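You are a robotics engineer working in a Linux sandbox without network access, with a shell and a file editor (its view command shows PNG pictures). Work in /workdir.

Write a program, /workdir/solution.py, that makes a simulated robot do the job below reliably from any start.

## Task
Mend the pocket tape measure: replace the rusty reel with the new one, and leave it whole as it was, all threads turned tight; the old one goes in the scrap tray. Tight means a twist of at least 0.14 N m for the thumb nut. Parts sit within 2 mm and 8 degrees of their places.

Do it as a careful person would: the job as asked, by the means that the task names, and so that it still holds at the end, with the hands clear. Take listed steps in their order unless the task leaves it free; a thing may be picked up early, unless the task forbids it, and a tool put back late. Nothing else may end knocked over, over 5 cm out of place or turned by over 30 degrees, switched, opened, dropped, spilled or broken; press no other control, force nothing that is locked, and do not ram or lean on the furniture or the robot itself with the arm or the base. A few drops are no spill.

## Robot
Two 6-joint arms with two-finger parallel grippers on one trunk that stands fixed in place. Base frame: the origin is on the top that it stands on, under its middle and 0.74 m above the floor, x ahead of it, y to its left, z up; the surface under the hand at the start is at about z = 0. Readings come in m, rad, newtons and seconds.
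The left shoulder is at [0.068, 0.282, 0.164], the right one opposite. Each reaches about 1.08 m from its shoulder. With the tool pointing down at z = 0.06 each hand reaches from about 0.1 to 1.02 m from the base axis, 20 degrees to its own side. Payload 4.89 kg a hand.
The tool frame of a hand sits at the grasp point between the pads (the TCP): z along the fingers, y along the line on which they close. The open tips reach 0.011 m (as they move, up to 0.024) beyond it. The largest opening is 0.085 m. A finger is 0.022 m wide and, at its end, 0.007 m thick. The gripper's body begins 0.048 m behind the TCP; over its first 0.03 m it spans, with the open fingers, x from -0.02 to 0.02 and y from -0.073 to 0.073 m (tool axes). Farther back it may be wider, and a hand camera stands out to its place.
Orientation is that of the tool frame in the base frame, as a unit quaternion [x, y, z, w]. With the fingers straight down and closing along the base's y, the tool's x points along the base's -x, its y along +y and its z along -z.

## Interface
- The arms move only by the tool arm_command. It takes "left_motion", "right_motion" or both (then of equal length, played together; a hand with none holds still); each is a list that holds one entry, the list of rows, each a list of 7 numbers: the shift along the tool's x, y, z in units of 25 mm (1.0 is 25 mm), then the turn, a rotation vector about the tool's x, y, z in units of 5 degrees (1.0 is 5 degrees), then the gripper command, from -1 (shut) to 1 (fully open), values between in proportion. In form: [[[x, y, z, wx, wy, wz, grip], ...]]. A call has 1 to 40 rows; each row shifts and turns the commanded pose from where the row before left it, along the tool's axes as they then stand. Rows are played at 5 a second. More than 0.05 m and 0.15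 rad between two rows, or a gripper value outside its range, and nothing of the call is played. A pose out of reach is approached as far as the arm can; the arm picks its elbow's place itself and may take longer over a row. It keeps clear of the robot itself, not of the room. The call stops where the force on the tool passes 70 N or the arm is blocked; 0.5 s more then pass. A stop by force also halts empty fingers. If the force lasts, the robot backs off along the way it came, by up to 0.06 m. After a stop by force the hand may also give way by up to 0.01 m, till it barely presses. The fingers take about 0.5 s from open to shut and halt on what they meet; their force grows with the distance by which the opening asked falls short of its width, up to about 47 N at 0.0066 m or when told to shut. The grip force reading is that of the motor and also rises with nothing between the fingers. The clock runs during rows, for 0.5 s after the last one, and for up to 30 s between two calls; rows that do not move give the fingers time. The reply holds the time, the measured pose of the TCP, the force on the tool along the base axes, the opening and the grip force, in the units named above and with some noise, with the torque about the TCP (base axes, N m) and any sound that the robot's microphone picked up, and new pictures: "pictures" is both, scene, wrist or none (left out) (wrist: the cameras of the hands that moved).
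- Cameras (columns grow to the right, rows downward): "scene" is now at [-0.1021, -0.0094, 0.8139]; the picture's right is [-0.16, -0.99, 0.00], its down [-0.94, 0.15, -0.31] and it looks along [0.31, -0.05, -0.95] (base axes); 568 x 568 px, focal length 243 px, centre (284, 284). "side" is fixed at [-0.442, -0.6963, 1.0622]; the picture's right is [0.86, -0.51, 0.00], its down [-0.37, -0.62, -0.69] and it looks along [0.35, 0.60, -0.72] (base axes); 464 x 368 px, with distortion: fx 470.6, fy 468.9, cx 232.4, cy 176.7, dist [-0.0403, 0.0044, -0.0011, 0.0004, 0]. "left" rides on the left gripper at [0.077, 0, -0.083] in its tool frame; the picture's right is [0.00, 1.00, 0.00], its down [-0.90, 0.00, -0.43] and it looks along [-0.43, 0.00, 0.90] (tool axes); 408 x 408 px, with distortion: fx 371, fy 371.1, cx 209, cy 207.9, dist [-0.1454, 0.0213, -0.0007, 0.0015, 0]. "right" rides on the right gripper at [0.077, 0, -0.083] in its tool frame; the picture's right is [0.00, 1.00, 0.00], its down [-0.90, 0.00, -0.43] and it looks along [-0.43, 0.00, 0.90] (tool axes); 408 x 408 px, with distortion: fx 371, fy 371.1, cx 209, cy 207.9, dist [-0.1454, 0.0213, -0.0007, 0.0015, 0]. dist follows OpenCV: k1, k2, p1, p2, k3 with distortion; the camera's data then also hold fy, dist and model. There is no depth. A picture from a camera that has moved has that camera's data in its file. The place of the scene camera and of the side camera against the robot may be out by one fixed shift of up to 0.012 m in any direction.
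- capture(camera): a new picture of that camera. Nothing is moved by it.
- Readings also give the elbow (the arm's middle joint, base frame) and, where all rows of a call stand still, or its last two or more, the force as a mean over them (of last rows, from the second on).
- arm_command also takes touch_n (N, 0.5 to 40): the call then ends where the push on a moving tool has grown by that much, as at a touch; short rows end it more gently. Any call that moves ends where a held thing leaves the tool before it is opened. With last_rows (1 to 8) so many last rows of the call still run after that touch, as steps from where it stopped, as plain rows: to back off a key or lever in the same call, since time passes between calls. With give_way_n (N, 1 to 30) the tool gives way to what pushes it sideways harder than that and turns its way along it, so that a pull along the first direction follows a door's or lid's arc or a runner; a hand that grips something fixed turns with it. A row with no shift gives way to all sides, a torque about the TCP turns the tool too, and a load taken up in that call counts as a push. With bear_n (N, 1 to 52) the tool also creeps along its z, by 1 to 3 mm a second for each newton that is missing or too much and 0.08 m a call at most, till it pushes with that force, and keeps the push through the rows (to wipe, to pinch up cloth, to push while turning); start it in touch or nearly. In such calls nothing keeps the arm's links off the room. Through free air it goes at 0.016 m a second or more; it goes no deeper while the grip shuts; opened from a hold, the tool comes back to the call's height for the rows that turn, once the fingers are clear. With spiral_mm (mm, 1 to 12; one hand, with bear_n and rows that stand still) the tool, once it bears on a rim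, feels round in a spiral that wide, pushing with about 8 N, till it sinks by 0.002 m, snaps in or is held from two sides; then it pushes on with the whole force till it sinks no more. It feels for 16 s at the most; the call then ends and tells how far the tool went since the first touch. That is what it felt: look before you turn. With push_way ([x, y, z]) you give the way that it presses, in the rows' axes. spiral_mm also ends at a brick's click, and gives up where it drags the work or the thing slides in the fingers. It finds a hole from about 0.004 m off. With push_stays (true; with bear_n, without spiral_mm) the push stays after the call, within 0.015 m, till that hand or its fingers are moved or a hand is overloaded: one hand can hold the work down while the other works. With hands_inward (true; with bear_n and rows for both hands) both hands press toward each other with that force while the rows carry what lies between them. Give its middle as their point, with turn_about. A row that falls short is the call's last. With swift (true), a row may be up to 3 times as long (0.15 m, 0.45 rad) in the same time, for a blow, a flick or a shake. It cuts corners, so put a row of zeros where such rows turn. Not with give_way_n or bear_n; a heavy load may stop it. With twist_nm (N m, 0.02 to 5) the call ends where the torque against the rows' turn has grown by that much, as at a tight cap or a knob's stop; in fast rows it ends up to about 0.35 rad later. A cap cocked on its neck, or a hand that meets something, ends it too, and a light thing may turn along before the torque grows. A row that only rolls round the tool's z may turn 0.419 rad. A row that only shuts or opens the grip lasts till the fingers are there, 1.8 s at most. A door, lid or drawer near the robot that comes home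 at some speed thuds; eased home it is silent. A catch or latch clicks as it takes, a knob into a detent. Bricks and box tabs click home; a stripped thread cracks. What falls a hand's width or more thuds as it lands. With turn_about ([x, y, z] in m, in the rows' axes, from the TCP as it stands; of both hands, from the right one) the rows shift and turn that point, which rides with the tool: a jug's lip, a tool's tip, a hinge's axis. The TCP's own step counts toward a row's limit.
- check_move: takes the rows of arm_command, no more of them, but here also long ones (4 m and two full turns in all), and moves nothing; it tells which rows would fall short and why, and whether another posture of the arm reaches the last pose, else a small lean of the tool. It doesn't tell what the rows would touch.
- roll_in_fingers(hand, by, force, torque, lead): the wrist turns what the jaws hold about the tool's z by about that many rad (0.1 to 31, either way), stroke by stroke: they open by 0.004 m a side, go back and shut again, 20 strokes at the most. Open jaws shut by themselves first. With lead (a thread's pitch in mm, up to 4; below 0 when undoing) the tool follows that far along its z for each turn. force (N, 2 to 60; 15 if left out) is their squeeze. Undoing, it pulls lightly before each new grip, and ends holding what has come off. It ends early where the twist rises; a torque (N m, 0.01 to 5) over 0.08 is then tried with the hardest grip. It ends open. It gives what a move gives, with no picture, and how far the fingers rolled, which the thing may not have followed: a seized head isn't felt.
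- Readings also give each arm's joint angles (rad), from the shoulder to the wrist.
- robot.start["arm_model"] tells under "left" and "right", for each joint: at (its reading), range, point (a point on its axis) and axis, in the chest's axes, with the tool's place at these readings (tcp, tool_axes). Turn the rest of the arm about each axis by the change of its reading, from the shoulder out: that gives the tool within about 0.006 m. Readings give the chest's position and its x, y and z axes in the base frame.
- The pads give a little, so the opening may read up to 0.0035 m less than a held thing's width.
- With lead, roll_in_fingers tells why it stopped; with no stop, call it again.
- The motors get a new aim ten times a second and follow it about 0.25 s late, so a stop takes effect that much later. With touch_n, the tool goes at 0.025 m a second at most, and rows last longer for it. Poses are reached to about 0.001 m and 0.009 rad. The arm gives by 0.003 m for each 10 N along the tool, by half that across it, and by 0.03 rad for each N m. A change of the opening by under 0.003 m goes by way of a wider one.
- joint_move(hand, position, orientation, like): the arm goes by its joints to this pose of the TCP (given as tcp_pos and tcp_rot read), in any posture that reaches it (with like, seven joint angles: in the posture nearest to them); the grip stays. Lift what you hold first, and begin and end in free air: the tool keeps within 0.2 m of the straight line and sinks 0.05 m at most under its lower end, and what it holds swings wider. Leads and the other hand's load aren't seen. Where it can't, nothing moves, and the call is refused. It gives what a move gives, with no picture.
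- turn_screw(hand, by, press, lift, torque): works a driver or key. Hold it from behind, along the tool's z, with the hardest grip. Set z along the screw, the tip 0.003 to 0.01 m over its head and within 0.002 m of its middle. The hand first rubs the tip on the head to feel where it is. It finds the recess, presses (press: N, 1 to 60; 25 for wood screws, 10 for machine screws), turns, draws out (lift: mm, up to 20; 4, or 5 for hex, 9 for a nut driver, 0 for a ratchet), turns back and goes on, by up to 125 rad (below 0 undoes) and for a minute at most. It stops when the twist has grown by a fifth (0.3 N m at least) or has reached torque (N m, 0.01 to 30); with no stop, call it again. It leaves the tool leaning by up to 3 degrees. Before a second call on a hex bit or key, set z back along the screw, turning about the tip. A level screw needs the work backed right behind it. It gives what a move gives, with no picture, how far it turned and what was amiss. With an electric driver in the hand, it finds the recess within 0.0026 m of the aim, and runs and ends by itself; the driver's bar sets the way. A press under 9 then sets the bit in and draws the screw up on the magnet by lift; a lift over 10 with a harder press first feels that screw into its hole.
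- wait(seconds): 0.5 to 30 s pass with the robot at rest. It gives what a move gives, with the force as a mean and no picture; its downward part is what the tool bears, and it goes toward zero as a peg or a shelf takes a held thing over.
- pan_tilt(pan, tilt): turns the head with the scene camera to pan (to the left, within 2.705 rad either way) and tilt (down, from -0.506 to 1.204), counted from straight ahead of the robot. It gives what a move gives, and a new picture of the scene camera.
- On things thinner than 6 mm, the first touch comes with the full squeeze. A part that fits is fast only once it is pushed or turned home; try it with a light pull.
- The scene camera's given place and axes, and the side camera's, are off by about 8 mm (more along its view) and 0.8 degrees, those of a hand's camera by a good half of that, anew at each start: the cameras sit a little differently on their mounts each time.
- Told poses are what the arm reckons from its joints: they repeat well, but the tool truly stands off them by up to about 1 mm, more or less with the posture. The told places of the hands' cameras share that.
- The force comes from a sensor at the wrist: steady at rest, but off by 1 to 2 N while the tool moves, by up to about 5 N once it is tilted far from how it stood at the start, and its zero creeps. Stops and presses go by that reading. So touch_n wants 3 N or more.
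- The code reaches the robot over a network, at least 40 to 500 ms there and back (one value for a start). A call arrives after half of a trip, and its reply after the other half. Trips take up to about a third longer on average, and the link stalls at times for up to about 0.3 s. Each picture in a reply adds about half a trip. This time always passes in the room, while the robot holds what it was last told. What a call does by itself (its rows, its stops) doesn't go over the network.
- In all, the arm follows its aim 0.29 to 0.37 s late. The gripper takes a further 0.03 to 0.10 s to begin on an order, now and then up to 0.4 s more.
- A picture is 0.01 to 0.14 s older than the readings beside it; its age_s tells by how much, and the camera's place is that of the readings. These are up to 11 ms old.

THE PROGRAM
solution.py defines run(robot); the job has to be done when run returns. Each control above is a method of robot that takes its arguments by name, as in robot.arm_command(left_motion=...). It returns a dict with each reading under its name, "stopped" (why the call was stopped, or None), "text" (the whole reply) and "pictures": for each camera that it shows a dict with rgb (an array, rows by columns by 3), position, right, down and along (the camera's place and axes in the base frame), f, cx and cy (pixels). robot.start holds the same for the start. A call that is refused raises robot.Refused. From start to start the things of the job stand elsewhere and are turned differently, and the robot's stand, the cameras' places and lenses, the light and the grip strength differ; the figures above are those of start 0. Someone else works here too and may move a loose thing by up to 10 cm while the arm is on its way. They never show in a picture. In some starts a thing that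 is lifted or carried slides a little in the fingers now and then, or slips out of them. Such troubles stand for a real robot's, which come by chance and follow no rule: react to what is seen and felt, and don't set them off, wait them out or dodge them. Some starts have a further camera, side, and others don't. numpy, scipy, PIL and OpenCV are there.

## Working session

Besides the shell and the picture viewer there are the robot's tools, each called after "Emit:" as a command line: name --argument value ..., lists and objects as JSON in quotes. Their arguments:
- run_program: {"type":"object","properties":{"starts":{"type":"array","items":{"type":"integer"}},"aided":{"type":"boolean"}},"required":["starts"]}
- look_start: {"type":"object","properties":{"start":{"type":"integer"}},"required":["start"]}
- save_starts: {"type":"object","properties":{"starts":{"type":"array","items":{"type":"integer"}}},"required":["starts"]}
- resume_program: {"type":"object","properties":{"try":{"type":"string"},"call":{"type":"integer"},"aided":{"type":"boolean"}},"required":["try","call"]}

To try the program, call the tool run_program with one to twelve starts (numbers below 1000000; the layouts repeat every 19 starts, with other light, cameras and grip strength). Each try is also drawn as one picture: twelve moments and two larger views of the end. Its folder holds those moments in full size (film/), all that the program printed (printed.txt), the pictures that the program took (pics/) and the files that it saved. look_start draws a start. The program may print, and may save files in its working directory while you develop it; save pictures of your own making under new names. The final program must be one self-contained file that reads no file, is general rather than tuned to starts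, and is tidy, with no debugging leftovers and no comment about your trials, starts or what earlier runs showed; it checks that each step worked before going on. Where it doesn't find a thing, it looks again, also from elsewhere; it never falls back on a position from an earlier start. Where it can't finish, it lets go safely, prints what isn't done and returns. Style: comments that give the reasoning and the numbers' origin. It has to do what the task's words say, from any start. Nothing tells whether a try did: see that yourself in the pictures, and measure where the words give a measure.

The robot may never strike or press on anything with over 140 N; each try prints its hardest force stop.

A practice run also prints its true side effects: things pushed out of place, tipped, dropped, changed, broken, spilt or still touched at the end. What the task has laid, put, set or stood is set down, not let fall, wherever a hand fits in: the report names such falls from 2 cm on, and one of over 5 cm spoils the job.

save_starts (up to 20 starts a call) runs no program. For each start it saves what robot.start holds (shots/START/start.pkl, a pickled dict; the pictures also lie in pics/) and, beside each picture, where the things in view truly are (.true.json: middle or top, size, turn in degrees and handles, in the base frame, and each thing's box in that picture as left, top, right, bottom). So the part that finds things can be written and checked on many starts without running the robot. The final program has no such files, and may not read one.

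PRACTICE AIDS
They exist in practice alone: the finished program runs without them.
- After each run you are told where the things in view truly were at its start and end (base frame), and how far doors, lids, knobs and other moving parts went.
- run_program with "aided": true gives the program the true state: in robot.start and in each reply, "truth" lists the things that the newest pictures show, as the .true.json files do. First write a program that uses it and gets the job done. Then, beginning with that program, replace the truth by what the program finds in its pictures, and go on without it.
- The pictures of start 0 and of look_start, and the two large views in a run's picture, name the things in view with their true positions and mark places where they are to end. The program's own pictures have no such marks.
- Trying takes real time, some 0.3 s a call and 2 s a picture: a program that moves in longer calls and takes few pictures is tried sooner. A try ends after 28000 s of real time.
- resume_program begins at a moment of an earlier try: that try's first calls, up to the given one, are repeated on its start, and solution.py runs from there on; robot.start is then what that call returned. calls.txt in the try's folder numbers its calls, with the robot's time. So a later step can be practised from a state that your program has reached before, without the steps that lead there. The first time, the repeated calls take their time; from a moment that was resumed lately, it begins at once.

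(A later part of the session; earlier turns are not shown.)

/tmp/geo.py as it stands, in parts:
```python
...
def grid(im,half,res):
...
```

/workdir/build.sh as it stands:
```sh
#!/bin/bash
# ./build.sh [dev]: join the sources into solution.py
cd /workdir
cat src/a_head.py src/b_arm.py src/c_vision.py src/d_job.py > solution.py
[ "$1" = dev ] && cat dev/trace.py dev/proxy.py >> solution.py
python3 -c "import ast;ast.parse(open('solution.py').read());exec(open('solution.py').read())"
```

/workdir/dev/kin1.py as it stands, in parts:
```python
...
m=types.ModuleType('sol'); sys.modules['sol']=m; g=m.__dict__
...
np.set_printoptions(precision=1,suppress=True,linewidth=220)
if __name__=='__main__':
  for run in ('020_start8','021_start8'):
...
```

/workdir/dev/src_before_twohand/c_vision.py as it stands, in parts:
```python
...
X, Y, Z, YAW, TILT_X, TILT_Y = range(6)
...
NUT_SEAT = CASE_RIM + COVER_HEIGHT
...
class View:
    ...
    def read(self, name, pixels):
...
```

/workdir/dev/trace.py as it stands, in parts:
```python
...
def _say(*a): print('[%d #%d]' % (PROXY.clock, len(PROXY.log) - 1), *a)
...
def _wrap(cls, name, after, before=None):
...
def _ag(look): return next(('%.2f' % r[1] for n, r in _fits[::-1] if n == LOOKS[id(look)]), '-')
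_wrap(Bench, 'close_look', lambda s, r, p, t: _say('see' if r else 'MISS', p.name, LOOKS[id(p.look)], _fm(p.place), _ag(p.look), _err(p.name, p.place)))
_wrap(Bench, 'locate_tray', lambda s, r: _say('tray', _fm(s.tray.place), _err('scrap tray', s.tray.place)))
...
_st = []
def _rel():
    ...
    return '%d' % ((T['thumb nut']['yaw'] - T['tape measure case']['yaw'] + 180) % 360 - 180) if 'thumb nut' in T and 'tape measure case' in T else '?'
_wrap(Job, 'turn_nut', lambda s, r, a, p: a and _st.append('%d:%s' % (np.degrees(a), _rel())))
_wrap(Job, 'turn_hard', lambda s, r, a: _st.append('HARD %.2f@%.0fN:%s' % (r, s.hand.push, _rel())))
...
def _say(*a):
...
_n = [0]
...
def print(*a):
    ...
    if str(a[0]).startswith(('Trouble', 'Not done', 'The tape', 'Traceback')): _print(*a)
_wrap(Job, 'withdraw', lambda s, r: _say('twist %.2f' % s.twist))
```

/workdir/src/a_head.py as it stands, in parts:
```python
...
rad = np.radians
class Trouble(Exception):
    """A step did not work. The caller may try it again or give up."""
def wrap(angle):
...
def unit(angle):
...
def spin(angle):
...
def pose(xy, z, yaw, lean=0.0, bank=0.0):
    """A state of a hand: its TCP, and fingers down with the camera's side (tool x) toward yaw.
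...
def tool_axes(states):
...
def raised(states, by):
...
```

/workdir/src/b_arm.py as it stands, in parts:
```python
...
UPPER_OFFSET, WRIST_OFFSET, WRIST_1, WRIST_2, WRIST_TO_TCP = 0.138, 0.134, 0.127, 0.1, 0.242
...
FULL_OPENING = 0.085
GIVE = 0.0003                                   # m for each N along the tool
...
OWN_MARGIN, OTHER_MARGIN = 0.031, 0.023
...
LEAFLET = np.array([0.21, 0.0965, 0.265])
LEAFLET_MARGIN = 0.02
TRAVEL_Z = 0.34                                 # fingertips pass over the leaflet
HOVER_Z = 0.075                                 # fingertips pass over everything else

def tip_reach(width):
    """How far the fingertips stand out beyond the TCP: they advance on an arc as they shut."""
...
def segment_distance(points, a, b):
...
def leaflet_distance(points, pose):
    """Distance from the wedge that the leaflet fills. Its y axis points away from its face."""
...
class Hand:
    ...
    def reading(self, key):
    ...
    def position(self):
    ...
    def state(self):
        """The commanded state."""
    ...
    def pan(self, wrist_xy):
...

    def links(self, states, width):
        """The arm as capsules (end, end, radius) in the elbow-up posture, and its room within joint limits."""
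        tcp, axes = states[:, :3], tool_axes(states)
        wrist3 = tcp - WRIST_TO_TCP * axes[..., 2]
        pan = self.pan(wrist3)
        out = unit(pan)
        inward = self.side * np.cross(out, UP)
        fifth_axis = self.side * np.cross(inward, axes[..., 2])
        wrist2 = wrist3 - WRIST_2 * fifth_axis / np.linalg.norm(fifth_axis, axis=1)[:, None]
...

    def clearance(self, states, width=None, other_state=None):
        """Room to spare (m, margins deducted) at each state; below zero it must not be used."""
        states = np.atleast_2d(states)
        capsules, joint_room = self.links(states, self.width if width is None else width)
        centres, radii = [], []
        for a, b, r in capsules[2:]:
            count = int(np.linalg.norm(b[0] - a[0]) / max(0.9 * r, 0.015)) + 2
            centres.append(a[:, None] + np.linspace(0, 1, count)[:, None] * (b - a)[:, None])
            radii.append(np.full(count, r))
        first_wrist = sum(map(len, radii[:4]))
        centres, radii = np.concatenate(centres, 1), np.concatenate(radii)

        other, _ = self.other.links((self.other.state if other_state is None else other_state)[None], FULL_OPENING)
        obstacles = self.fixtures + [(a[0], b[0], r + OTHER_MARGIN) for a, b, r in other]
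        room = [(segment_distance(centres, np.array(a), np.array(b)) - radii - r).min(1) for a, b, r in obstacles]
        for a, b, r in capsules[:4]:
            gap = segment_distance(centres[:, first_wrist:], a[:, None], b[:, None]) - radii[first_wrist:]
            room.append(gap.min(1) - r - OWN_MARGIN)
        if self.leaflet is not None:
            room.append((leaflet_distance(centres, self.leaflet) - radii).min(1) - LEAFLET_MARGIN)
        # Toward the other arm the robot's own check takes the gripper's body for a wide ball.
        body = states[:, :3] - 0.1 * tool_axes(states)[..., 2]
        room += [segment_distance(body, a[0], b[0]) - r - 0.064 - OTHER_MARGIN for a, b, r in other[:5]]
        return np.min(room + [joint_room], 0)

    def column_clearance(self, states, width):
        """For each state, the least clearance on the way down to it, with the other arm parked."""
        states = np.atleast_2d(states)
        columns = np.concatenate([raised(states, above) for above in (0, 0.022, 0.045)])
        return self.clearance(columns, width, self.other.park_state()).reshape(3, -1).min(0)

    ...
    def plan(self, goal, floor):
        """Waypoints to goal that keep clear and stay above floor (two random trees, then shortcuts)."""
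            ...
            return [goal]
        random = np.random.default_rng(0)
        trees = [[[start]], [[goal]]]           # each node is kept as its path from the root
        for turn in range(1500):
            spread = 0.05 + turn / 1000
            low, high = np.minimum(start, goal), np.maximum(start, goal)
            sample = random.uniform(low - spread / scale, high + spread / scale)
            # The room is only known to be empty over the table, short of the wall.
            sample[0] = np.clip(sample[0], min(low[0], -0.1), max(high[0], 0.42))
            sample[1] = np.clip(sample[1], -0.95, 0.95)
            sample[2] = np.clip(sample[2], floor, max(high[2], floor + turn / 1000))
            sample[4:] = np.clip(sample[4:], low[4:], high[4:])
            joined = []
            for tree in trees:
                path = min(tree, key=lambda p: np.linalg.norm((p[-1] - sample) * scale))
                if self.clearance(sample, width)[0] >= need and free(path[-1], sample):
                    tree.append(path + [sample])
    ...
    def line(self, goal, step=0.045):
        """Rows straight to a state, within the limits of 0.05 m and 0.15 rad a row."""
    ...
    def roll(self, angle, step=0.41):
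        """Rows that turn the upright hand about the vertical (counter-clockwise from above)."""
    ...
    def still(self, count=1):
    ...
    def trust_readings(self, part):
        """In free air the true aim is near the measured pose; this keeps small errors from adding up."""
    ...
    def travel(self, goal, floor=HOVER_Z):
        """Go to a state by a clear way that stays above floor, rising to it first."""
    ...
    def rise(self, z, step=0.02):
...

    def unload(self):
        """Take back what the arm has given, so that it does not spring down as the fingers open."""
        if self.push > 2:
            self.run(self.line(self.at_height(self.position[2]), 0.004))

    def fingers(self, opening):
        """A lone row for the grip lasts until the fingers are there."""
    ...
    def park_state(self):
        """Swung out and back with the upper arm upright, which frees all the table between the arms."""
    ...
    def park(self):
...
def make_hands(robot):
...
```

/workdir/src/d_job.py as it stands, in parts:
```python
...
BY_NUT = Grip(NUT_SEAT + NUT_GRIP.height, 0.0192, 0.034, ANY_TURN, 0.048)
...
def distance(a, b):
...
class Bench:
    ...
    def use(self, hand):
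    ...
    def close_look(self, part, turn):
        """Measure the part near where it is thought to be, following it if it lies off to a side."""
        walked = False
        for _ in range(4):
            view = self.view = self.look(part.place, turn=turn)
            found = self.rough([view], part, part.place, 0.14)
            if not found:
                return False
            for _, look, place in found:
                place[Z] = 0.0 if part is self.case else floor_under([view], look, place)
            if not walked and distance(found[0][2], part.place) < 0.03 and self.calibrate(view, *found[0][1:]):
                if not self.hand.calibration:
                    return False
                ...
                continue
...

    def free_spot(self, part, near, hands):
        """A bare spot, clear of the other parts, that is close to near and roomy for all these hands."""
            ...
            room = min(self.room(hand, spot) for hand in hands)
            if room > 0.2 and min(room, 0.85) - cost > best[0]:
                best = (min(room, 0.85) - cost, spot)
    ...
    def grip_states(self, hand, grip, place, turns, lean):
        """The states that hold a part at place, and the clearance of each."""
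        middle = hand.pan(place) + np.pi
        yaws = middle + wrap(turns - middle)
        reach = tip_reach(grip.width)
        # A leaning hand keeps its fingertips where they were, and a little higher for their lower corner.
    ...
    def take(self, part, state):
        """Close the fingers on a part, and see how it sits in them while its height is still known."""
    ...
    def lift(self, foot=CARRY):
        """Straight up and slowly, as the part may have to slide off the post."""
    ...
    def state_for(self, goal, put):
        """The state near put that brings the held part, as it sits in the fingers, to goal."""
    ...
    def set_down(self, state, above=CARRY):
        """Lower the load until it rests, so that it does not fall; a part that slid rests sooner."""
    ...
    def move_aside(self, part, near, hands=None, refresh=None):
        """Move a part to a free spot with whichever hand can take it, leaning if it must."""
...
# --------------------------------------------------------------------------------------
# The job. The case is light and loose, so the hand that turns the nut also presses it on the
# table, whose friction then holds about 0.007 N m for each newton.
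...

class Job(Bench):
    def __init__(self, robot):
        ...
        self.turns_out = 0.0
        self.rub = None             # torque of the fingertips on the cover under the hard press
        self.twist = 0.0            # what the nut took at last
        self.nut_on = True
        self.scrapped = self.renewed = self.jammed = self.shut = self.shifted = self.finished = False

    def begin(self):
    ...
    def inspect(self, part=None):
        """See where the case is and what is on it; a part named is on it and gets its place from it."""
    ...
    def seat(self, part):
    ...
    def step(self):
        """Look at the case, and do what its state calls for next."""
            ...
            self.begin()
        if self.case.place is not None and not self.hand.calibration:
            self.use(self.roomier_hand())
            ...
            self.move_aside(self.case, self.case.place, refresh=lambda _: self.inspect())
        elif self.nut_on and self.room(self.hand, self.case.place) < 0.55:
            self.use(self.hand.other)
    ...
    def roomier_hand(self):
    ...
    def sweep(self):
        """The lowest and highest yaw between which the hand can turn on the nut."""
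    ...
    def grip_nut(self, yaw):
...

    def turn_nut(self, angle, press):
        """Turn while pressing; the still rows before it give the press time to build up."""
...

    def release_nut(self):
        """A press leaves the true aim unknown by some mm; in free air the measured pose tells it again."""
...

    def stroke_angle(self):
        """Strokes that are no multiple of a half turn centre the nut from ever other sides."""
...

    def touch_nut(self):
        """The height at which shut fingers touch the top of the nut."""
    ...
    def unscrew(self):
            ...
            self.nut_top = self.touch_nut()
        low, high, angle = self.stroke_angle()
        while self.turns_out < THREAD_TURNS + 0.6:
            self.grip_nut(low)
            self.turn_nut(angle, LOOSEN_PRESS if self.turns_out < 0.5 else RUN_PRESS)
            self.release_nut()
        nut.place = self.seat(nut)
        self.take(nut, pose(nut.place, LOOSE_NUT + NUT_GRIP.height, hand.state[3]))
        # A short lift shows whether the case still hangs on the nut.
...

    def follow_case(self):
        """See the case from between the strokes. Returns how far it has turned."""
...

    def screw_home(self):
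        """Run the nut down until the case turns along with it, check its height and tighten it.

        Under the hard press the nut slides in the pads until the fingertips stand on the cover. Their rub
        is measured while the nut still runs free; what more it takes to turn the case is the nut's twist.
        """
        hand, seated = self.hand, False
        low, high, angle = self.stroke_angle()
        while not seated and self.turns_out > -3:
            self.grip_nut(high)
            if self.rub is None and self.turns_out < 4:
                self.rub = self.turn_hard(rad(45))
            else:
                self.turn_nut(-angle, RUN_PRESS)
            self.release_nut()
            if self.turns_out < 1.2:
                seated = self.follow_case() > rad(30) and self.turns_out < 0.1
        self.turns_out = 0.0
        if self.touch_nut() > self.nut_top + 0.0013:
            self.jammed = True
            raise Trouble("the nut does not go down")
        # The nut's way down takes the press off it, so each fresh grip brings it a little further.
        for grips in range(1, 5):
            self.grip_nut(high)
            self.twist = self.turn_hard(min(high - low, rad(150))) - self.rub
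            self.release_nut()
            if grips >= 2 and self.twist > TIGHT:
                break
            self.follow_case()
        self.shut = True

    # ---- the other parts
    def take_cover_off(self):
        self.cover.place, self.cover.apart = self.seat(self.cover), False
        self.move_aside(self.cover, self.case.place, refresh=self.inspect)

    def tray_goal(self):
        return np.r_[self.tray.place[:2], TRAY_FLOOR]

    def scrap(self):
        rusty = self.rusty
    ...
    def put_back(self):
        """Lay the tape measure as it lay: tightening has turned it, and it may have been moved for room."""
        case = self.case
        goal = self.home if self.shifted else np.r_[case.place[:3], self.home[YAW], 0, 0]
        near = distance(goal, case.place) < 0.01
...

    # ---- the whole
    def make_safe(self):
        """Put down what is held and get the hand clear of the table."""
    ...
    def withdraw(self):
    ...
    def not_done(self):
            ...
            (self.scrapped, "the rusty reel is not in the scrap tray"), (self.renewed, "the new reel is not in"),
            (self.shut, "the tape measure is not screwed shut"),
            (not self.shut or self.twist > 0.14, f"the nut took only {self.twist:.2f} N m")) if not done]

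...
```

```bash
cd /workdir && cat > dev/layouts.py <<'E'
import json,glob,pickle,re,numpy as np
L={}
for s in range(19):
    T={}
    for f in glob.glob(f'/workdir/shots/{s}/pics/*.true.json'):
        d=json.load(open(f))
        for t in (d if isinstance(d,list) else d.get('things',d.get('truth',[]))):
            if 'centre' in t: T[t['name']]=(t['centre'][0],t['centre'][1],t['yaw'])
            elif t['name']=='scrap tray' and 'top' in t: T.setdefault('scrap tray',(t['top'][0],t['top'][1],t['yaw']))
    for r in sorted(glob.glob(f'/workdir/runs/*_start{s}/log.pkl')):
        for n,kw,rep in pickle.load(open(r,'rb'))[:120]:
            for t in rep.get('truth') or []:
                if 'centre' in t and t['name'] not in T: T[t['name']]=(t['centre'][0],t['centre'][1],t['yaw'])
    L[s]=T
    print(s,{k[:8]:tuple(np.round(np.array(v)*[1000,1000,1]).astype(int).tolist()) for k,v in T.items() if k in('scrap tray','refill tray','tape measure case','pocket tape measure leaflet','new reel')})
pickle.dump(L,open('/workdir/dev/layouts.pkl','wb'))
E
python3 dev/layouts.py; python3 - <<'E'
import json
print(json.dumps(json.load(open('/workdir/shots/12/pics/000_scene.true.json')))[:1500])
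E
```

```text
0 {'tape mea': (111, 11, -125), 'new reel': (40, 202, 64), 'scrap tr': (-6, -217, -73), 'pocket t': (298, -26, -100), 'refill t': (49, 166, -103)}
1 {'tape mea': (130, 106, -145), 'new reel': (253, 226, 102), 'scrap tr': (156, -105, -104), 'pocket t': (414, 60, -94), 'refill t': (80, 278, -86)}
2 {'tape mea': (167, -80, -92), 'new reel': (64, 273, -45), 'scrap tr': (30, -173, -100), 'pocket t': (383, 49, -91), 'refill t': (22, 245, -88)}
3 {'tape mea': (125, -30, 42), 'new reel': (24, -107, 67), 'scrap tr': (28, 182, 64), 'refill t': (54, -269, 100), 'pocket t': (-188, -26, 93)}
{"time_s": 0.0, "things": [{"name": "tape measure case", "centre": [0.14, 0.042, 0.017], "size": [0.06, 0.058, 0.034], "yaw": -94.0, "tilt": 0, "foot_top_z": [0.0, 0.034]}, {"name": "new reel", "centre": [0.253, 0.023, 0.009], "size": [0.061, 0.052, 0.018], "yaw": -66.0, "tilt": 0, "foot_top_z": [0.0, 0.018], "box": [227, 266, 249, 281]}, {"name": "tape measure cover", "centre": [0.14, 0.042, 0.018], "size": [0.06, 0.058, 0.014], "yaw": -94.0, "tilt": 0, "foot_top_z": [0.011, 0.025], "box": [230, 295, 252, 314]}, {"name": "thumb nut", "centre": [0.141, 0.043, 0.031], "size": [0.02, 0.02, 0.011], "yaw": -94.0, "tilt": 0, "foot_top_z": [0.025, 0.036], "box": [236, 300, 243, 307]}, {"name": "rusty reel", "centre": [0.137, 0.036, 0.012], "size": [0.061, 0.052, 0.018], "yaw": -94.0, "tilt": 0, "foot_top_z": [0.003, 0.021]}, {"name": "scrap tray", "top": [0.129, -0.146, 0.004], "size": [0.12, 0.12], "yaw": -74.0}, {"name": "pocket tape measure leaflet", "centre": [0.419, 0.152, 0.133], "size": [0.42, 0.193, 0.265], "yaw": -86.0, "tilt": 0, "foot_top_z": [0.0, 0.265], "box": [63, 152, 254, 290]}]}Traceback (most recent call last):
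  File "/workdir/dev/layouts.py", line 11, in <module>
    for n,kw,rep in pickle.load(open(r,'rb'))[:120]:
        ^^^^^^^^
ValueError: not enough values to unpack (expected 3, got 2)
```

```bash
cd /workdir && sed -i 's/for n,kw,rep in pickle.load/for *n,rep in pickle.load/' dev/layouts.py && python3 dev/layouts.py
```

```text
0 {'tape mea': (111, 11, -125), 'new reel': (40, 202, 64), 'scrap tr': (-6, -217, -73), 'pocket t': (298, -26, -100), 'refill t': (49, 166, -103)}
1 {'tape mea': (130, 106, -145), 'new reel': (253, 226, 102), 'scrap tr': (156, -105, -104), 'pocket t': (414, 60, -94), 'refill t': (80, 278, -86)}
2 {'tape mea': (167, -80, -92), 'new reel': (64, 273, -45), 'scrap tr': (30, -173, -100), 'pocket t': (383, 49, -91), 'refill t': (22, 245, -88)}
3 {'tape mea': (125, -30, 42), 'new reel': (24, -107, 67), 'scrap tr': (28, 182, 64), 'refill t': (54, -269, 100), 'pocket t': (-188, -26, 93)}
4 {'tape mea': (199, 24, -74), 'new reel': (234, 156, -34), 'scrap tr': (68, -188, -103), 'pocket t': (411, 66, -87), 'refill t': (96, 255, -109)}
5 {'tape mea': (136, 26, -75), 'new reel': (206, 122, -30), 'scrap tr': (108, -170, -80), 'pocket t': (406, 2, -101), 'refill t': (136, 263, -113)}
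6 {'tape mea': (240, 34, -69), 'new reel': (225, 133, 30), 'scrap tr': (91, -149, -116), 'pocket t': (427, 79, -97), 'refill t': (83, 194, -59)}
7 {'tape mea': (50, 126, -85), 'new reel': (172, 68, -151), 'scrap tr': (114, -127, -104), 'pocket t': (372, 120, -89), 'refill t': (45, 284, -77)}
8 {'tape mea': (251, 77, -92), 'new reel': (88, 265, -102), 'scrap tr': (132, 10, 92), 'pocket t': (426, -53, -89), 'refill t': (116, 244, -108)}
9 {'tape mea': (185, -8, -136), 'new reel': (235, 107, -138), 'scrap tr': (177, -176, -64), 'pocket t': (436, 1, -93), 'refill t': (161, 254, -93)}
10 {'tape mea': (146, 25, -122), 'new reel': (246, -16, -144), 'scrap tr': (78, -170, -120), 'pocket t': (419, 63, -86), 'refill t': (167, 235, -74)}
11 {'tape mea': (244, 129, -137), 'new reel': (179, 346, 49), 'scrap tr': (80, -194, -101), 'pocket t': (428, -89, -83), 'refill t': (72, 192, -100)}
12 {'tape mea': (140, 42, -94), 'new reel': (253, 23, -66), 'scrap tr': (129, -146, -74), 'pocket t': (419, 152, -86)}
13 {'tape mea': (7, 107, -39), 'new reel': (171, 177, 84), 'scrap tr': (44, -139, -89), 'pocket t': (367, 89, -105), 'refill t': (40, 250, -108)}
14 {'tape mea': (224, 129, -122), 'new reel': (234, -15, -161), 'scrap tr': (142, -169, -121), 'pocket t': (421, 34, -92)}
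15 {'tape mea': (228, 94, -121), 'new reel': (110, 208, -165), 'scrap tr': (126, -172, -80), 'pocket t': (403, 45, -85), 'refill t': (118, 238, -83)}
16 {'tape mea': (109, -23, -39), 'new reel': (42, 148, -82), 'scrap tr': (56, -229, -118), 'pocket t': (331, 39, -96), 'refill t': (11, 144, -81)}
17 {'tape mea': (118, -12, -111), 'new reel': (97, 128, -93), 'scrap tr': (64, -200, -81), 'pocket t': (425, 93, -74), 'refill t': (139, 133, -106)}
18 {'tape mea': (104, 69, -104), 'new reel': (192, 42, -80), 'scrap tr': (167, -123, -95), 'pocket t': (429, 9, -102), 'refill t': (70, 237, -122)}
```

```bash
cd /workdir && python3 - <<'E'
def sub(f,a,b,n=1):
    s=open(f).read(); assert s.count(a)>=1,(f,a); 
    assert n is None or s.count(a)==n,(f,a,s.count(a)); open(f,'w').write(s.replace(a,b))
B='src/b_arm.py'
s=open(B).read()
a=s.index("    def clearance(self"); b=s.index("    def column_clearance")
s=s[:a]+'''    def clearance(self, states, width=None, other_states=None, meeting=False):
        """Room to spare (m, margins deducted) at each state; below zero it must not be used.

        Where the hands are meeting on purpose, the other gripper does not count.
        """
        states = np.atleast_2d(states)
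        capsules, joint_room = self.links(states, self.width if width is None else width)
        centres, radii = [], []
        for a, b, r in capsules[2:]:
            count = int(np.linalg.norm(b[0] - a[0]) / max(0.9 * r, 0.015)) + 2
            centres.append(a[:, None] + np.linspace(0, 1, count)[:, None] * (b - a)[:, None])
            radii.append(np.full(count, r))
        first_wrist = sum(map(len, radii[:4]))
        centres, radii = np.concatenate(centres, 1), np.concatenate(radii)

        other, _ = self.other.links(np.atleast_2d(self.other.state if other_states is None else other_states),
                                    FULL_OPENING)
        other = [(a[:, None], b[:, None], r + OTHER_MARGIN) for a, b, r in (other[:8] if meeting else other)]
        room = [(segment_distance(centres, np.array(a), np.array(b)) - radii - r).min(1)
                for a, b, r in self.fixtures + other]
        for a, b, r in capsules[:4]:
            gap = segment_distance(centres[:, first_wrist:], a[:, None], b[:, None]) - radii[first_wrist:]
            room.append(gap.min(1) - r - OWN_MARGIN)
        if self.leaflet is not None:
            room.append((leaflet_distance(centres, self.leaflet) - radii).min(1) - LEAFLET_MARGIN)
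        # Toward the other arm the robot's own check takes the gripper's body for a wide ball.
        body = (states[:, :3] - 0.1 * tool_axes(states)[..., 2])[:, None]
        room += [segment_distance(body, a, b)[:, 0] - r - 0.064 for a, b, r in other[:5]]
        return np.min(room + [joint_room], 0)

'''+s[b:]
open(B,'w').write(s)
E
cat > dev/feas.py <<'E'
exec(open('/workdir/dev/kin1.py').read().split("if __name__")[0])
import time
LAY=pickle.load(open('/workdir/dev/layouts.pkl','rb'))
st=pickle.load(open('/workdir/shots/0/start.pkl','rb'))
def setup(s):
    hs=make_hands(types.SimpleNamespace(start=st)); T=LAY[s]; l=T['pocket tape measure leaflet']
    for h in hs: h.leaflet=np.array([l[0],l[1],rad(l[2])])
    return hs,T
def free(T,p,r=0.056):
    ok=np.linalg.norm(p)>0.05+r
    for n in('scrap tray','refill tray'):
        if n in T:
            q=abs((np.r_[p-T[n][:2],0]@spin(rad(T[n][2])))[:2])-0.065; ok&=np.linalg.norm(np.maximum(q,0))>r
    l=T['pocket tape measure leaflet']; q=abs((np.r_[p-l[:2],0]@spin(rad(l[2])))[:2])-LEAFLET[:2]; ok&=np.linalg.norm(np.maximum(q,0))>r
    return ok
def rooms(holder,p,B=rad(50),lean=0):
    turner=holder.other; ph=np.repeat(rad(np.arange(0,360,10.)),2); sg=np.tile([1,-1],36)
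    edge=np.r_[p,0.025]+0.034*unit(ph)
    H=np.c_[edge,ph+sg*np.pi/2,0*ph,sg*B]; ax=tool_axes(H); H[:,:3]-=0.0247*ax[...,2]+0.007*sg[:,None]*ax[...,1]
    w=H[:,:3]-WRIST_TO_TCP*ax[...,2]; mid=holder.pan(w)+np.pi; H[:,3]=mid+wrap(H[:,3]-mid)
    mid=turner.pan(p)+np.pi; ty=mid+wrap(ph+np.pi-mid)
    T=np.array([pose(p,BY_NUT.height,y,lean) for y in ty]); 
    pre=H.copy(); pre[:,:2]=w[:,:2]; pre[:,2]=HOVER_Z; pre[:,5]=0
    r=[holder.clearance(H+t*(pre-H),0,T,True) for t in(0,.33,.66)]+[holder.clearance(pre,0,T)]
    for d in(-rad(25),rad(25)):
        T2=T+[0,0,0,d,0,0]; T2[:,:2]+=0.0247*np.sin(lean)*unit(T2[:,3])[:,:2]
        r.append(turner.clearance(T2,0.034,H,True)); r.append(turner.clearance(raised(T2,0.02),0.034,holder.park_state()))
    return np.array(r),ph,sg
if __name__=='__main__':
  B,ln=map(rad,map(float,sys.argv[1:3]))
  for s in range(19):
    hs,T=setup(s); c=np.array(T['tape measure case'][:2]); out=[]; t0=time.time()
    P=[c]+[np.array([x,y]) for x in np.arange(-0.1,0.33,0.02) for y in np.arange(-0.24,0.25,0.02)]
    for k,p in enumerate(P):
        if k and not free(T,p): continue
        for h in hs:
            r,ph,sg=rooms(h,p,B,ln); m=r.min(0); i=m.argmax(); out.append((m[i],np.linalg.norm(p-c),*p,h.side,ph[i],sg[i]))
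    o=np.array(out); f=lambda q:'%.0fmm d%.0f (%.0f,%.0f) %s phi%.0f s%d'%(*(q[:4]*1000),'L' if q[4]>0 else 'R',np.degrees(q[5]),q[6])
    ok=o[o[:,0]>0.003]
    print(s,'home %.0f'%(o[:2,0].max()*1000),'n',len(ok),'/',len(o),'| best',f(o[o[:,0].argmax()]),'| nearest',f(ok[ok[:,1].argmin()]) if len(ok) else None,'%.0fs'%(time.time()-t0),flush=True)
E
(python3 dev/feas.py 50 0 > /tmp/f50.txt & python3 dev/feas.py 40 15 > /tmp/f40.txt; wait); cat /tmp/f50.txt /tmp/f40.txt
```

```text
0 home -10 n 45 / 104 | best 30mm d270 (-100,180) R phi350 s-1 | nearest 14mm d30 (140,20) L phi150 s-1 6s
1 home 32 n 263 / 434 | best 47mm d71 (200,120) R phi280 s-1 | nearest 24mm d0 (130,106) L phi170 s-1 25s
2 home 36 n 257 / 358 | best 42mm d52 (200,-120) L phi80 s1 | nearest 36mm d0 (167,-80) L phi70 s1 19s
3 home 14 n 508 / 532 | best 78mm d224 (320,80) R phi290 s-1 | nearest 14mm d0 (125,-30) L phi340 s1 27s
4 home 23 n 334 / 438 | best 50mm d98 (220,120) R phi280 s-1 | nearest 12mm d0 (199,24) L phi150 s-1 22s
5 home 13 n 262 / 396 | best 47mm d154 (240,140) R phi240 s1 | nearest 13mm d0 (136,26) L phi40 s1 20s
6 home 25 n 273 / 378 | best 52mm d106 (240,140) R phi270 s-1 | nearest 25mm d0 (240,34) L phi70 s1 20s
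7 home 21 n 251 / 386 | best 38mm d131 (180,140) R phi260 s1 | nearest 21mm d0 (50,126) R phi330 s-1 21s
8 home 36 n 248 / 446 | best 55mm d199 (220,-120) L phi80 s1 | nearest 23mm d0 (251,77) L phi170 s-1 24s
9 home 36 n 286 / 456 | best 55mm d133 (220,120) R phi280 s-1 | nearest 36mm d0 (185,-8) L phi60 s1 25s
10 home 21 n 302 / 436 | best 55mm d120 (220,120) R phi280 s-1 | nearest 21mm d0 (146,25) L phi150 s-1 24s
11 home 24 n 321 / 412 | best 52mm d269 (240,-140) L phi90 s1 | nearest 23mm d0 (244,129) L phi60 s1 23s
12 home 18 n 365 / 578 | best 60mm d302 (320,-200) R phi300 s-1 | nearest 18mm d0 (140,42) L phi160 s-1 34s
13 home 19 n 173 / 314 | best 36mm d75 (-60,140) R phi0 s1 | nearest 19mm d0 (7,107) R phi10 s1 18s
14 home 48 n 336 / 548 | best 51mm d10 (220,120) R phi280 s-1 | nearest 19mm d0 (224,129) L phi190 s-1 31s
15 home 35 n 235 / 372 | best 50mm d48 (180,100) R phi290 s-1 | nearest 27mm d0 (228,94) L phi180 s-1 20s
16 home -8 n 108 / 202 | best 35mm d195 (-60,-120) L phi0 s-1 | nearest 14mm d31 (140,-20) R phi210 s1 12s
17 home 8 n 285 / 394 | best 61mm d120 (200,-100) R phi320 s-1 | nearest 8mm d0 (118,-12) L phi350 s1 23s
18 home 14 n 270 / 412 | best 53mm d171 (260,140) R phi240 s1 | nearest 14mm d0 (104,69) L phi30 s1 24s
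0 home -2 n 39 / 104 | best 22mm d255 (-80,180) R phi350 s-1 | nearest 7mm d13 (120,20) L phi150 s-1 6s
1 home 24 n 258 / 434 | best 41mm d101 (220,60) R phi280 s-1 | nearest 24mm d0 (130,106) L phi180 s-1 26s
2 home 28 n 229 / 358 | best 36mm d39 (200,-60) L phi80 s1 | nearest 27mm d0 (167,-80) L phi70 s1 19s
3 home 12 n 469 / 532 | best 72mm d207 (320,40) R phi290 s-1 | nearest 12mm d0 (125,-30) R phi210 s1 27s
4 home 35 n 320 / 438 | best 41mm d42 (220,60) R phi280 s-1 | nearest 20mm d0 (199,24) L phi150 s-1 22s
5 home 16 n 264 / 396 | best 45mm d64 (180,-20) L phi60 s1 | nearest 16mm d0 (136,26) L phi150 s-1 20s
6 home 32 n 264 / 378 | best 45mm d81 (180,-20) L phi60 s1 | nearest 32mm d0 (240,34) L phi70 s1 21s
7 home 19 n 234 / 386 | best 39mm d439 (320,-220) R phi0 s-1 | nearest 19mm d0 (50,126) L phi160 s-1 21s
8 home 38 n 245 / 446 | best 38mm d0 (251,77) R phi260 s1 | nearest 21mm d0 (251,77) L phi70 s1 24s
9 home 37 n 291 / 456 | best 45mm d87 (240,60) R phi280 s-1 | nearest 37mm d0 (185,-8) L phi60 s1 25s
10 home 19 n 302 / 436 | best 45mm d34 (180,20) R phi300 s-1 | nearest 19mm d0 (146,25) L phi150 s-1 23s
11 home 24 n 303 / 412 | best 45mm d126 (180,20) R phi300 s-1 | nearest 24mm d0 (244,129) L phi60 s1 22s
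12 home 20 n 349 / 578 | best 55mm d318 (320,-220) R phi310 s1 | nearest 20mm d0 (140,42) L phi160 s-1 33s
13 home 13 n 166 / 314 | best 33mm d136 (140,80) L phi170 s-1 | nearest 13mm d0 (7,107) R phi350 s1 18s
14 home 25 n 331 / 548 | best 42mm d155 (180,-20) L phi60 s1 | nearest 25mm d0 (224,129) L phi190 s-1 31s
15 home 29 n 237 / 372 | best 41mm d35 (220,60) R phi280 s-1 | nearest 4mm d0 (228,94) L phi180 s-1 21s
16 home -2 n 89 / 202 | best 30mm d189 (-40,-140) L phi0 s-1 | nearest 7mm d11 (120,-20) R phi210 s1 12s
17 home 2 n 269 / 394 | best 63mm d191 (260,-140) R phi310 s-1 | nearest 7mm d8 (120,-20) R phi210 s1 22s
18 home 17 n 271 / 412 | best 43mm d156 (260,80) R phi260 s-1 | nearest 8mm d0 (104,69) L phi170 s-1 23s
```

```bash
cd /workdir && python3 - <<'E'
def sub(f,a,b,n=1):
    s=open(f).read(); assert s.count(a)>=1,(f,a); 
    assert n is None or s.count(a)==n,(f,a,s.count(a)); open(f,'w').write(s.replace(a,b))
def between(f,a,b,new):
    s=open(f).read(); i=s.index(a); j=s.index(b,i); open(f,'w').write(s[:i]+new+s[j:])
B='src/b_arm.py';D='src/d_job.py'
sub(B,'''    def links(self, states, width):''','''    def in_range(self, yaws, wrist_xy):
        """These yaws, shifted by whole turns to where the last joint is nearest to its middle."""
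        middle = self.pan(wrist_xy) + np.pi
        return middle + wrap(yaws - middle)

    def links(self, states, width):''')
sub(B,'''    def unload(self):''','''    def twist_at_rest(self, readings=1):
        """The torque about the vertical. Straight after a move it still holds what the friction lets go of."""
        twists = []
        for _ in range(readings):
            self.readings.update(self.robot.wait(seconds=0.5))
            twists.append(self.reading("moment")[2])
        return float(np.mean(twists))

    def unload(self):''')
sub(B,"max(high[0], 0.42))","max(high[0], FAR_X))")
sub(B,"HOVER_Z = 0.075 ","FAR_X = 0.42                                    # a wrist stays well short of the wall\nHOVER_Z = 0.075 ")
sub(D,'''        middle = hand.pan(place) + np.pi
        yaws = middle + wrap(turns - middle)
''','''        yaws = hand.in_range(turns, place)
''')
sub(D,'''            for _ in range(4):
            xx''','',None) if 0 else None
sub(D,'''            if room > 0.2 and min(room, 0.85) - cost > best[0]:''','''            if room > 0.2 and min(room, 0.85) - cost > best[0] and self.suits(part, spot):''')
sub(D,'''    def free_spot(self''','''    def suits(self, part, spot):
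        return True

    def free_spot(self''')
between(D,"# The job. The case is light","class Job",'''# The job. The case is light and loose. While the nut runs free, the hand that turns it also presses
# it on the table, whose friction holds about 0.007 N m for each newton. That cannot tighten it, for
# the nut slides in the pads from 13 N on; so for the last part the other hand pins the case.
# --------------------------------------------------------------------------------------

RUN_PRESS = 10                          # holds against the free thread, which takes 0.03 N m
THREAD_TURNS, LOOSE_NUT = 6.1, 0.031    # the nut is off after that many turns, and then rests at this height
TIGHT = 0.14 + 0.06                     # what the task asks, and twice the error of the torque reading
# The holder's shut fingers come from the side and set their lower edge on the cover's square corner,
# the only spot that is far enough from the nut. Banked by 50 degrees, its upper knuckle clears the
# other gripper by 2 cm and its lower one a tray's rim by 1 cm. 30 N hold over 0.3 N m.
CORNER, PIN_RADIUS, PIN_BANK, PIN_FORCE = rad(-43), 0.034, rad(50), 30
SWING = rad(45)                         # of the hand beside the holder: one flat of the eight-sided nut
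FINGER_THICKNESS = 0.007


@dataclass
class Stance:
    """How both hands stand to tighten the nut."""
    turner: Hand
    yaw: float          # of the turner, in the middle of its swing
    toward: float       # the direction from the nut to the holder
    pin: np.ndarray     # the holder's state at the touch
    ready: np.ndarray   # its upright state, with the wrist in the same place, from which it swings in
    room: float
    merit: float


''')
sub(D,'''        self.rub = None             # torque of the fingertips on the cover under the hard press
        self.twist = 0.0            # what the nut took at last
''','''        self.tried = []             # stances that did not work
''')
sub(D,"self.jammed = self.shut = self.shifted","self.jammed = self.shut = self.tight = self.shifted")
between(D,"        if self.case.place is not None and not self.hand.calibration:","        elif self.nut_on and self.room(",'''        if self.case.place is not None and self.home is None:
            self.use(self.roomier_hand())
        self.inspect()
        look, place = self.case.look, self.case.place
        self.shut &= self.nut_on
        if self.tight:
            self.put_back()
        elif self.shut and self.stance(place):
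            self.tighten(self.stance(place))
        elif self.room(self.roomier_hand(), place) < 0.55 or self.nut_on and not self.stance(place):
            self.shifted = True
            self.move_aside(self.case, place, refresh=lambda _: self.inspect())
''')
between(D,"    def turn_nut(self","    def release_nut",'')
between(D,"    def stroke_angle(self","    def touch_nut",'''    def stroke(self, way):
        """One stroke on the nut, off (1) or on (-1). Returns how far it went on its thread, and how far
        the case turned along instead."""
        hand, before = self.hand, self.case.place[YAW]
        low, high = self.sweep()
        # Strokes that are no multiple of a half turn centre the nut from ever other sides.
        angle = max(angle for angle in rad([90, 135, 225, 270, 315]) if angle <= high - low)
        self.grip_nut(low if way > 0 else high)
        # The still rows give the press time to build up.
        stopped = hand.run(hand.still(4) + hand.roll(way * angle), bear_n=RUN_PRESS)
        if stopped:
            raise Trouble(f"turning the nut was stopped ({stopped})")
        self.release_nut()
        self.inspect()
        along = (way * (self.case.place[YAW] - before) + rad(20)) % (2 * np.pi) - rad(20)
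        self.turns_out += way * (angle - along) / (2 * np.pi)
        return angle - along, along

    def turn_case(self, angle):
        """With no press on it the case follows the nut."""
        low, high = self.sweep()
        angle = np.clip(angle, low - high, high - low)
        self.grip_nut(np.clip(self.hand.state[3], max(low, low - angle), min(high, high - angle)))
        self.hand.run(self.hand.roll(angle, 0.2))
        self.release_nut()

''')
between(D,"        low, high, angle = self.stroke_angle()\n        while self.turns_out < THREAD","        nut.place = self.seat(nut)",'''        while self.turns_out < THREAD_TURNS + 0.6:
            if self.stroke(1)[0] < rad(30):
                raise Trouble("the nut does not come loose")
            if not self.nut_on:
                return
''')
between(D,"    def follow_case(self","    # ---- the other parts",'''    def screw_home(self):
        """Run the nut down until the case turns along with it, and check that it is as low as it was."""
        while self.turns_out > -3:
            went, along = self.stroke(-1)
            if not self.nut_on:
                return
            if went < rad(30) or along > rad(45) and self.turns_out < 1:
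                break
        self.turns_out = 0.0
        self.jammed = self.touch_nut() > self.nut_top + 0.0013
        if self.jammed:
            raise Trouble("the nut does not go down")
        self.shut = True

    def stance(self, place, margin=0.002):
        """The best way for both hands to meet at the case, or None. The case can be turned to suit it."""
        turns, sides = (grid.ravel() for grid in np.meshgrid(rad(np.arange(0.0, 360, 10)), [1, -1]))
        toward = place[YAW] + CORNER - turns
        pins = np.array([pose(place[:3] + PIN_RADIUS * unit(angle), NUT_SEAT, angle + side * np.pi / 2, 0, side * PIN_BANK)
                         for angle, side in zip(toward, sides)])
        axes = tool_axes(pins)
        pins[:, :3] -= tip_reach(0) * axes[..., 2] + FINGER_THICKNESS * sides[:, None] * axes[..., 1]
        wrists = pins[:, :3] - WRIST_TO_TCP * axes[..., 2]
        stances = []
        for turner in [hand for hand in self.hands if self.room(hand, place) > 0.4]:
            holder = turner.other
            pins[:, 3] = holder.in_range(pins[:, 3], wrists)
            ready = np.array([pose(wrist, HOVER_Z, yaw) for wrist, yaw in zip(wrists, pins[:, 3])])
            work = np.array([pose(place, BY_NUT.height, yaw) for yaw in turner.in_range(toward + np.pi, place)])
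            room = [FAR_X - wrists[:, 0]]
            room += [holder.clearance(states, 0, work, True) for states in np.linspace(pins, ready, 4)[:3]]
            room += [holder.clearance(raised(ready, by), 0, work) for by in np.linspace(0, TRAVEL_Z - HOVER_Z, 4)]
            for swing in (-0.55 * SWING, 0.55 * SWING):
                swung = work + [0, 0, 0, swing, 0, 0]
                room += [turner.clearance(swung, BY_NUT.opening, pins, True), turner.column_clearance(swung, BY_NUT.opening)]
            room = np.min(room, 0)
            # 15 mm of room are plenty; what spares a turn of the case or a change of hands is worth some of it.
            merit = np.minimum(room, 0.015) - 0.004 * (turns > 0) - 0.0003 * turns - 0.006 * (turner is not self.hand)
            for tried in self.tried:
                merit -= 0.015 * (tried.turner is turner) * (abs(wrap(toward - tried.toward)) < rad(25))
            stances += [Stance(turner, work[k, 3], toward[k], pins[k].copy(), ready[k], room[k], merit[k])
                        for k in np.flatnonzero(room > margin)]
        return max(stances, key=lambda stance: stance.merit, default=None)

    def suits(self, part, spot):
        return part is not self.case or self.stance(np.r_[spot, 0], 0.01) is not None

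    def tighten(self, stance):
        hand, holder = self.hand, self.hand.other
        if stance.turner is not hand:
            return self.use(stance.turner)
        turn = (self.case.place[YAW] + CORNER - stance.toward + 0.01) % (2 * np.pi)
        if turn > rad(5):
            return self.turn_case(-turn)       # clockwise, which cannot loosen the nut
        self.tried.append(stance)
        self.grip_nut(stance.yaw + SWING / 2)
        holder.opening = 0
        try:
            holder.travel(pose(stance.ready, TRAVEL_Z, stance.ready[3]), TRAVEL_Z)
            holder.travel(stance.ready)
            self.pin_case(holder, stance.pin)
            self.tight = self.wrench(stance.yaw)
        finally:
            hand.fingers(0.025)
            if abs(holder.state[5]) > 0.03:
                holder.rise(stance.pin[2] + 0.008, 0.005)
                holder.run(holder.line(stance.ready, 0.02))
                holder.trust_readings(1)
            holder.travel(pose(holder.state, max(TRAVEL_Z, holder.state[2]), holder.state[3]))
            holder.park()
            self.release_nut()
        if not self.tight:
            raise Trouble("the nut did not get tight")

    def pin_case(self, holder, pin):
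        over = raised(pin, 0.008)
        stopped = holder.run(holder.line(0.85 * over + 0.15 * holder.state, 0.02) + holder.still(2))
        stopped = stopped or holder.run(holder.line(over, 0.004) + holder.still(2), touch_n=6)
        if stopped or np.linalg.norm(holder.position - over[:3]) > 0.003:
            raise Trouble(f"the {holder.name} hand did not get to the cover")
        zero = holder.push      # the reading is off by some N at this bank
        touched = holder.run(holder.line(raised(pin, -0.006), 0.0012) + holder.still(), touch_n=4)
        if not touched or abs(holder.position[2] - pin[2]) > 0.003:
            raise Trouble(f"the {holder.name} hand did not meet the cover")
        for _ in range(3):
            holder.run(holder.line(raised(holder.state, GIVE * (holder.push - zero - PIN_FORCE)), 0.002) + holder.still())
        if abs(holder.position[2] - pin[2]) > 0.005 or holder.push - zero < 0.7 * PIN_FORCE:
            raise Trouble(f"the {holder.name} hand slid off the cover")

    def wrench(self, yaw):
        """Turn in small steps, with no press that would add friction, until the nut bears the twist at rest."""
        hand, pinned = self.hand, self.hand.other.push
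        for _ in range(12):
            hand.fingers(0.025)
            hand.run(hand.roll(yaw + SWING / 2 - hand.state[3]))
            zero = hand.twist_at_rest(3)
            hand.fingers(0)
            for _ in range(10):
                if hand.run(hand.roll(-SWING / 10)) or hand.other.push < 0.6 * pinned or not hand.holding:
                    return False
                if hand.reading("moment")[2] - zero > TIGHT and hand.twist_at_rest() - zero > TIGHT:
                    return True
        return False

''')
between(D,"        goal = self.home if self.shifted else","    # ---- the whole",'''        miss = wrap(self.home[YAW] - case.place[YAW])
        if not self.shifted or distance(self.home, case.place) < 0.01:
            self.finished = abs(miss) < rad(8)
            if not self.finished:
                self.turn_case(miss)
            return
        for hand in (self.hand, self.hand.other):
            for part_of_turn in (1, 0.5, 0):
                goal = np.r_[self.home[:3], case.place[YAW] + part_of_turn * miss, 0, 0]
                way = self.way(hand, case, goal)
                if way and hand is not self.hand:
                    return self.use(hand)
                if way:
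                    self.take(case, way[0])
                    self.lift()
                    return self.set_down(self.state_for(goal, way[1]))
        raise Trouble("neither hand can put the tape measure back")

''')
sub(D,'''(self.shut, "the tape measure is not screwed shut"),
            (not self.shut or self.twist > 0.14, f"the nut took only {self.twist:.2f} N m")) if not done]''','''(self.shut, "the tape measure is not screwed shut"), (self.tight, "the nut is not tight"),
            (self.finished, "the tape measure may not lie as it lay")) if not done]''')
T='dev/trace.py'
between(T,"_wrap(Job, 'turn_nut'","_say0 =",'''_wrap(Job, 'stroke', lambda s, r, w: _st.append('%d+%d:%s' % (*np.degrees(r), _rel())), lambda s, w: _quiet.append(1))
_wrap(Job, 'stroke', lambda s, r, w: _quiet.clear())
_wrap(Job, 'tighten', None, lambda s, st: _say('stance', st.turner.name, 'toward %.0f bank %.0f room %.0f' % (*np.degrees([wrap(st.toward), st.pin[5]]), st.room * 1000)))
_wrap(Job, 'pin_case', lambda s, r, h, p: _say('pinned', (h.position - p[:3]) * 1000, h.reading('wrist_force'), 'turner', s.hand.reading('wrist_force')))
def _wr(s, r, y):
    out = []
    for n, kw, rep in PROXY.log[_n[0]:]:
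        out.append(('w' if n == 'wait' else '') + '%d' % round(rep[s.hand.name + '_moment'][2] * 100) + ('/%.0f' % (rep[s.hand.name + '_width'] * 1000) if n != 'wait' else ''))
    _say('wrench', r, ' '.join(out), s.hand.reading('wrist_force'), s.hand.other.reading('wrist_force'))
_wrap(Job, 'wrench', _wr, lambda s, *a: _n.__setitem__(0, len(PROXY.log)))
_wrap(Job, 'put_back', None, lambda s: _say('rel', _rel()))
_quiet = []
''')
sub(T,"lambda s, r, p, t: _say('see'","lambda s, r, p, t: (not _quiet or not r) and _say('see'")
sub(T,"_wrap(Job, 'withdraw', lambda s, r: _say('twist %.2f' % s.twist))\n","")
E
./build.sh dev && cat > dev/exp_pin.py <<'E'

def run(robot):
    job=Job(robot); job.begin(); job.shut=job.renewed=job.scrapped=True
    for _ in range(14):
        try:
            job.make_safe(); job.step()
        except Trouble as t: print('Trouble:',t)
        if job.finished: break
    job.withdraw(); print('Not done',job.not_done())
E
cat > dev/feas2.py <<'E'
exec(open('/workdir/dev/feas.py').read().split("if __name__=='__main__':\n  B")[0])
for s in range(19):
    job=Job(types.SimpleNamespace(start=st)); T=LAY[s]; l=T['pocket tape measure leaflet']
    for h in job.hands: h.leaflet=np.array([l[0],l[1],rad(l[2])])
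    c=T['tape measure case']; job.case.place=np.array([c[0],c[1],0,rad(c[2]),0,0]); job.hand=job.roomier_hand(); t0=time.time()
    S=job.stance(job.case.place); dt=time.time()-t0
    o='%d room %s hand %s'%(s,['%.2f'%job.room(h,job.case.place) for h in job.hands],job.hand.name)
    if S:
        o+=' -> %s toward %.0f bank %.0f room %.0f (%.2fs)'%(S.turner.name,*np.degrees([wrap(S.toward),S.pin[5]]),S.room*1000,dt)
        def put(h,state):
            h.aim,h.aim_axes=state[:3],tool_axes(state); j=np.zeros(7); j[6]=h.side*(state[3]-np.pi); h.readings[h.name+'_joint angles']=j; h.readings[h.name+'_width']=0.; h.opening=0
        put(S.turner,pose(c,BY_NUT.height,S.yaw+SWING/2)); H=S.turner.other; put(H,H.park_state()); t0=time.time()
        try: o+=' path %d %.1fs'%(len(H.plan(pose(S.ready,TRAVEL_Z,S.ready[3]),TRAVEL_Z)),time.time()-t0)
        except Trouble: o+=' NO PATH %.1fs'%(time.time()-t0)
    print(o,flush=True)
E
python3 dev/feas2.py
```

```text
0 room ['0.00', '0.00'] hand right
1 room ['1.00', '1.00'] hand right -> right toward 172 bank -50 room 28 (0.21s) path 3 3.3s
2 room ['1.00', '1.00'] hand right -> right toward 75 bank 50 room 29 (0.21s) path 3 0.3s
3 room ['0.12', '0.18'] hand right
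4 room ['1.00', '1.00'] hand right -> right toward 153 bank -50 room 19 (0.22s) path 4 2.0s
5 room ['0.29', '0.41'] hand right -> right toward 152 bank -50 room 14 (0.12s) path 4 2.3s
6 room ['1.00', '1.00'] hand right -> right toward 168 bank -50 room 18 (0.22s) path 3 1.7s
7 room ['0.94', '0.00'] hand left -> left toward -28 bank -50 room 17 (0.12s) path 2 0.2s
8 room ['1.00', '1.00'] hand right -> right toward 175 bank -50 room 32 (0.22s) path 3 1.8s
9 room ['1.00', '1.00'] hand right -> right toward 61 bank 50 room 34 (0.22s) path 2 0.1s
10 room ['0.59', '0.65'] hand right -> right toward 55 bank 50 room 16 (0.22s) path 3 0.1s
11 room ['0.47', '0.53'] hand right -> right toward -180 bank -50 room 13 (0.22s) path 4 1.7s
12 room ['0.76', '0.76'] hand right -> right toward 153 bank -50 room 16 (0.21s) path 4 2.5s
13 room ['0.12', '0.00'] hand left
14 room ['1.00', '1.00'] hand right -> right toward -175 bank -50 room 25 (0.22s) path 4 1.8s
15 room ['0.88', '0.88'] hand right -> right toward 176 bank -50 room 25 (0.22s) path 4 1.8s
16 room ['0.00', '0.06'] hand right
17 room ['0.12', '0.00'] hand left
18 room ['0.18', '0.18'] hand right
```

```bash
cd /workdir && sed -i 's/# 15 mm of room are plenty/# 25 mm of room are plenty/; s/merit = np.minimum(room, 0.015) - 0.004 \* (turns > 0) - 0.0003 \* turns - 0.006 \*/merit = np.minimum(room, 0.025) - 0.005 * (turns > 0) - 0.0003 * turns - 0.01 */; s/merit -= 0.015 \* (tried/merit -= 0.025 * (tried/' src/d_job.py && cat src/a_head.py src/b_arm.py src/c_vision.py src/d_job.py dev/trace.py dev/exp_pin.py dev/proxy.py > solution.py; python3 -c "exec(open('/workdir/solution.py').read())"
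```

```text
(no output)
```

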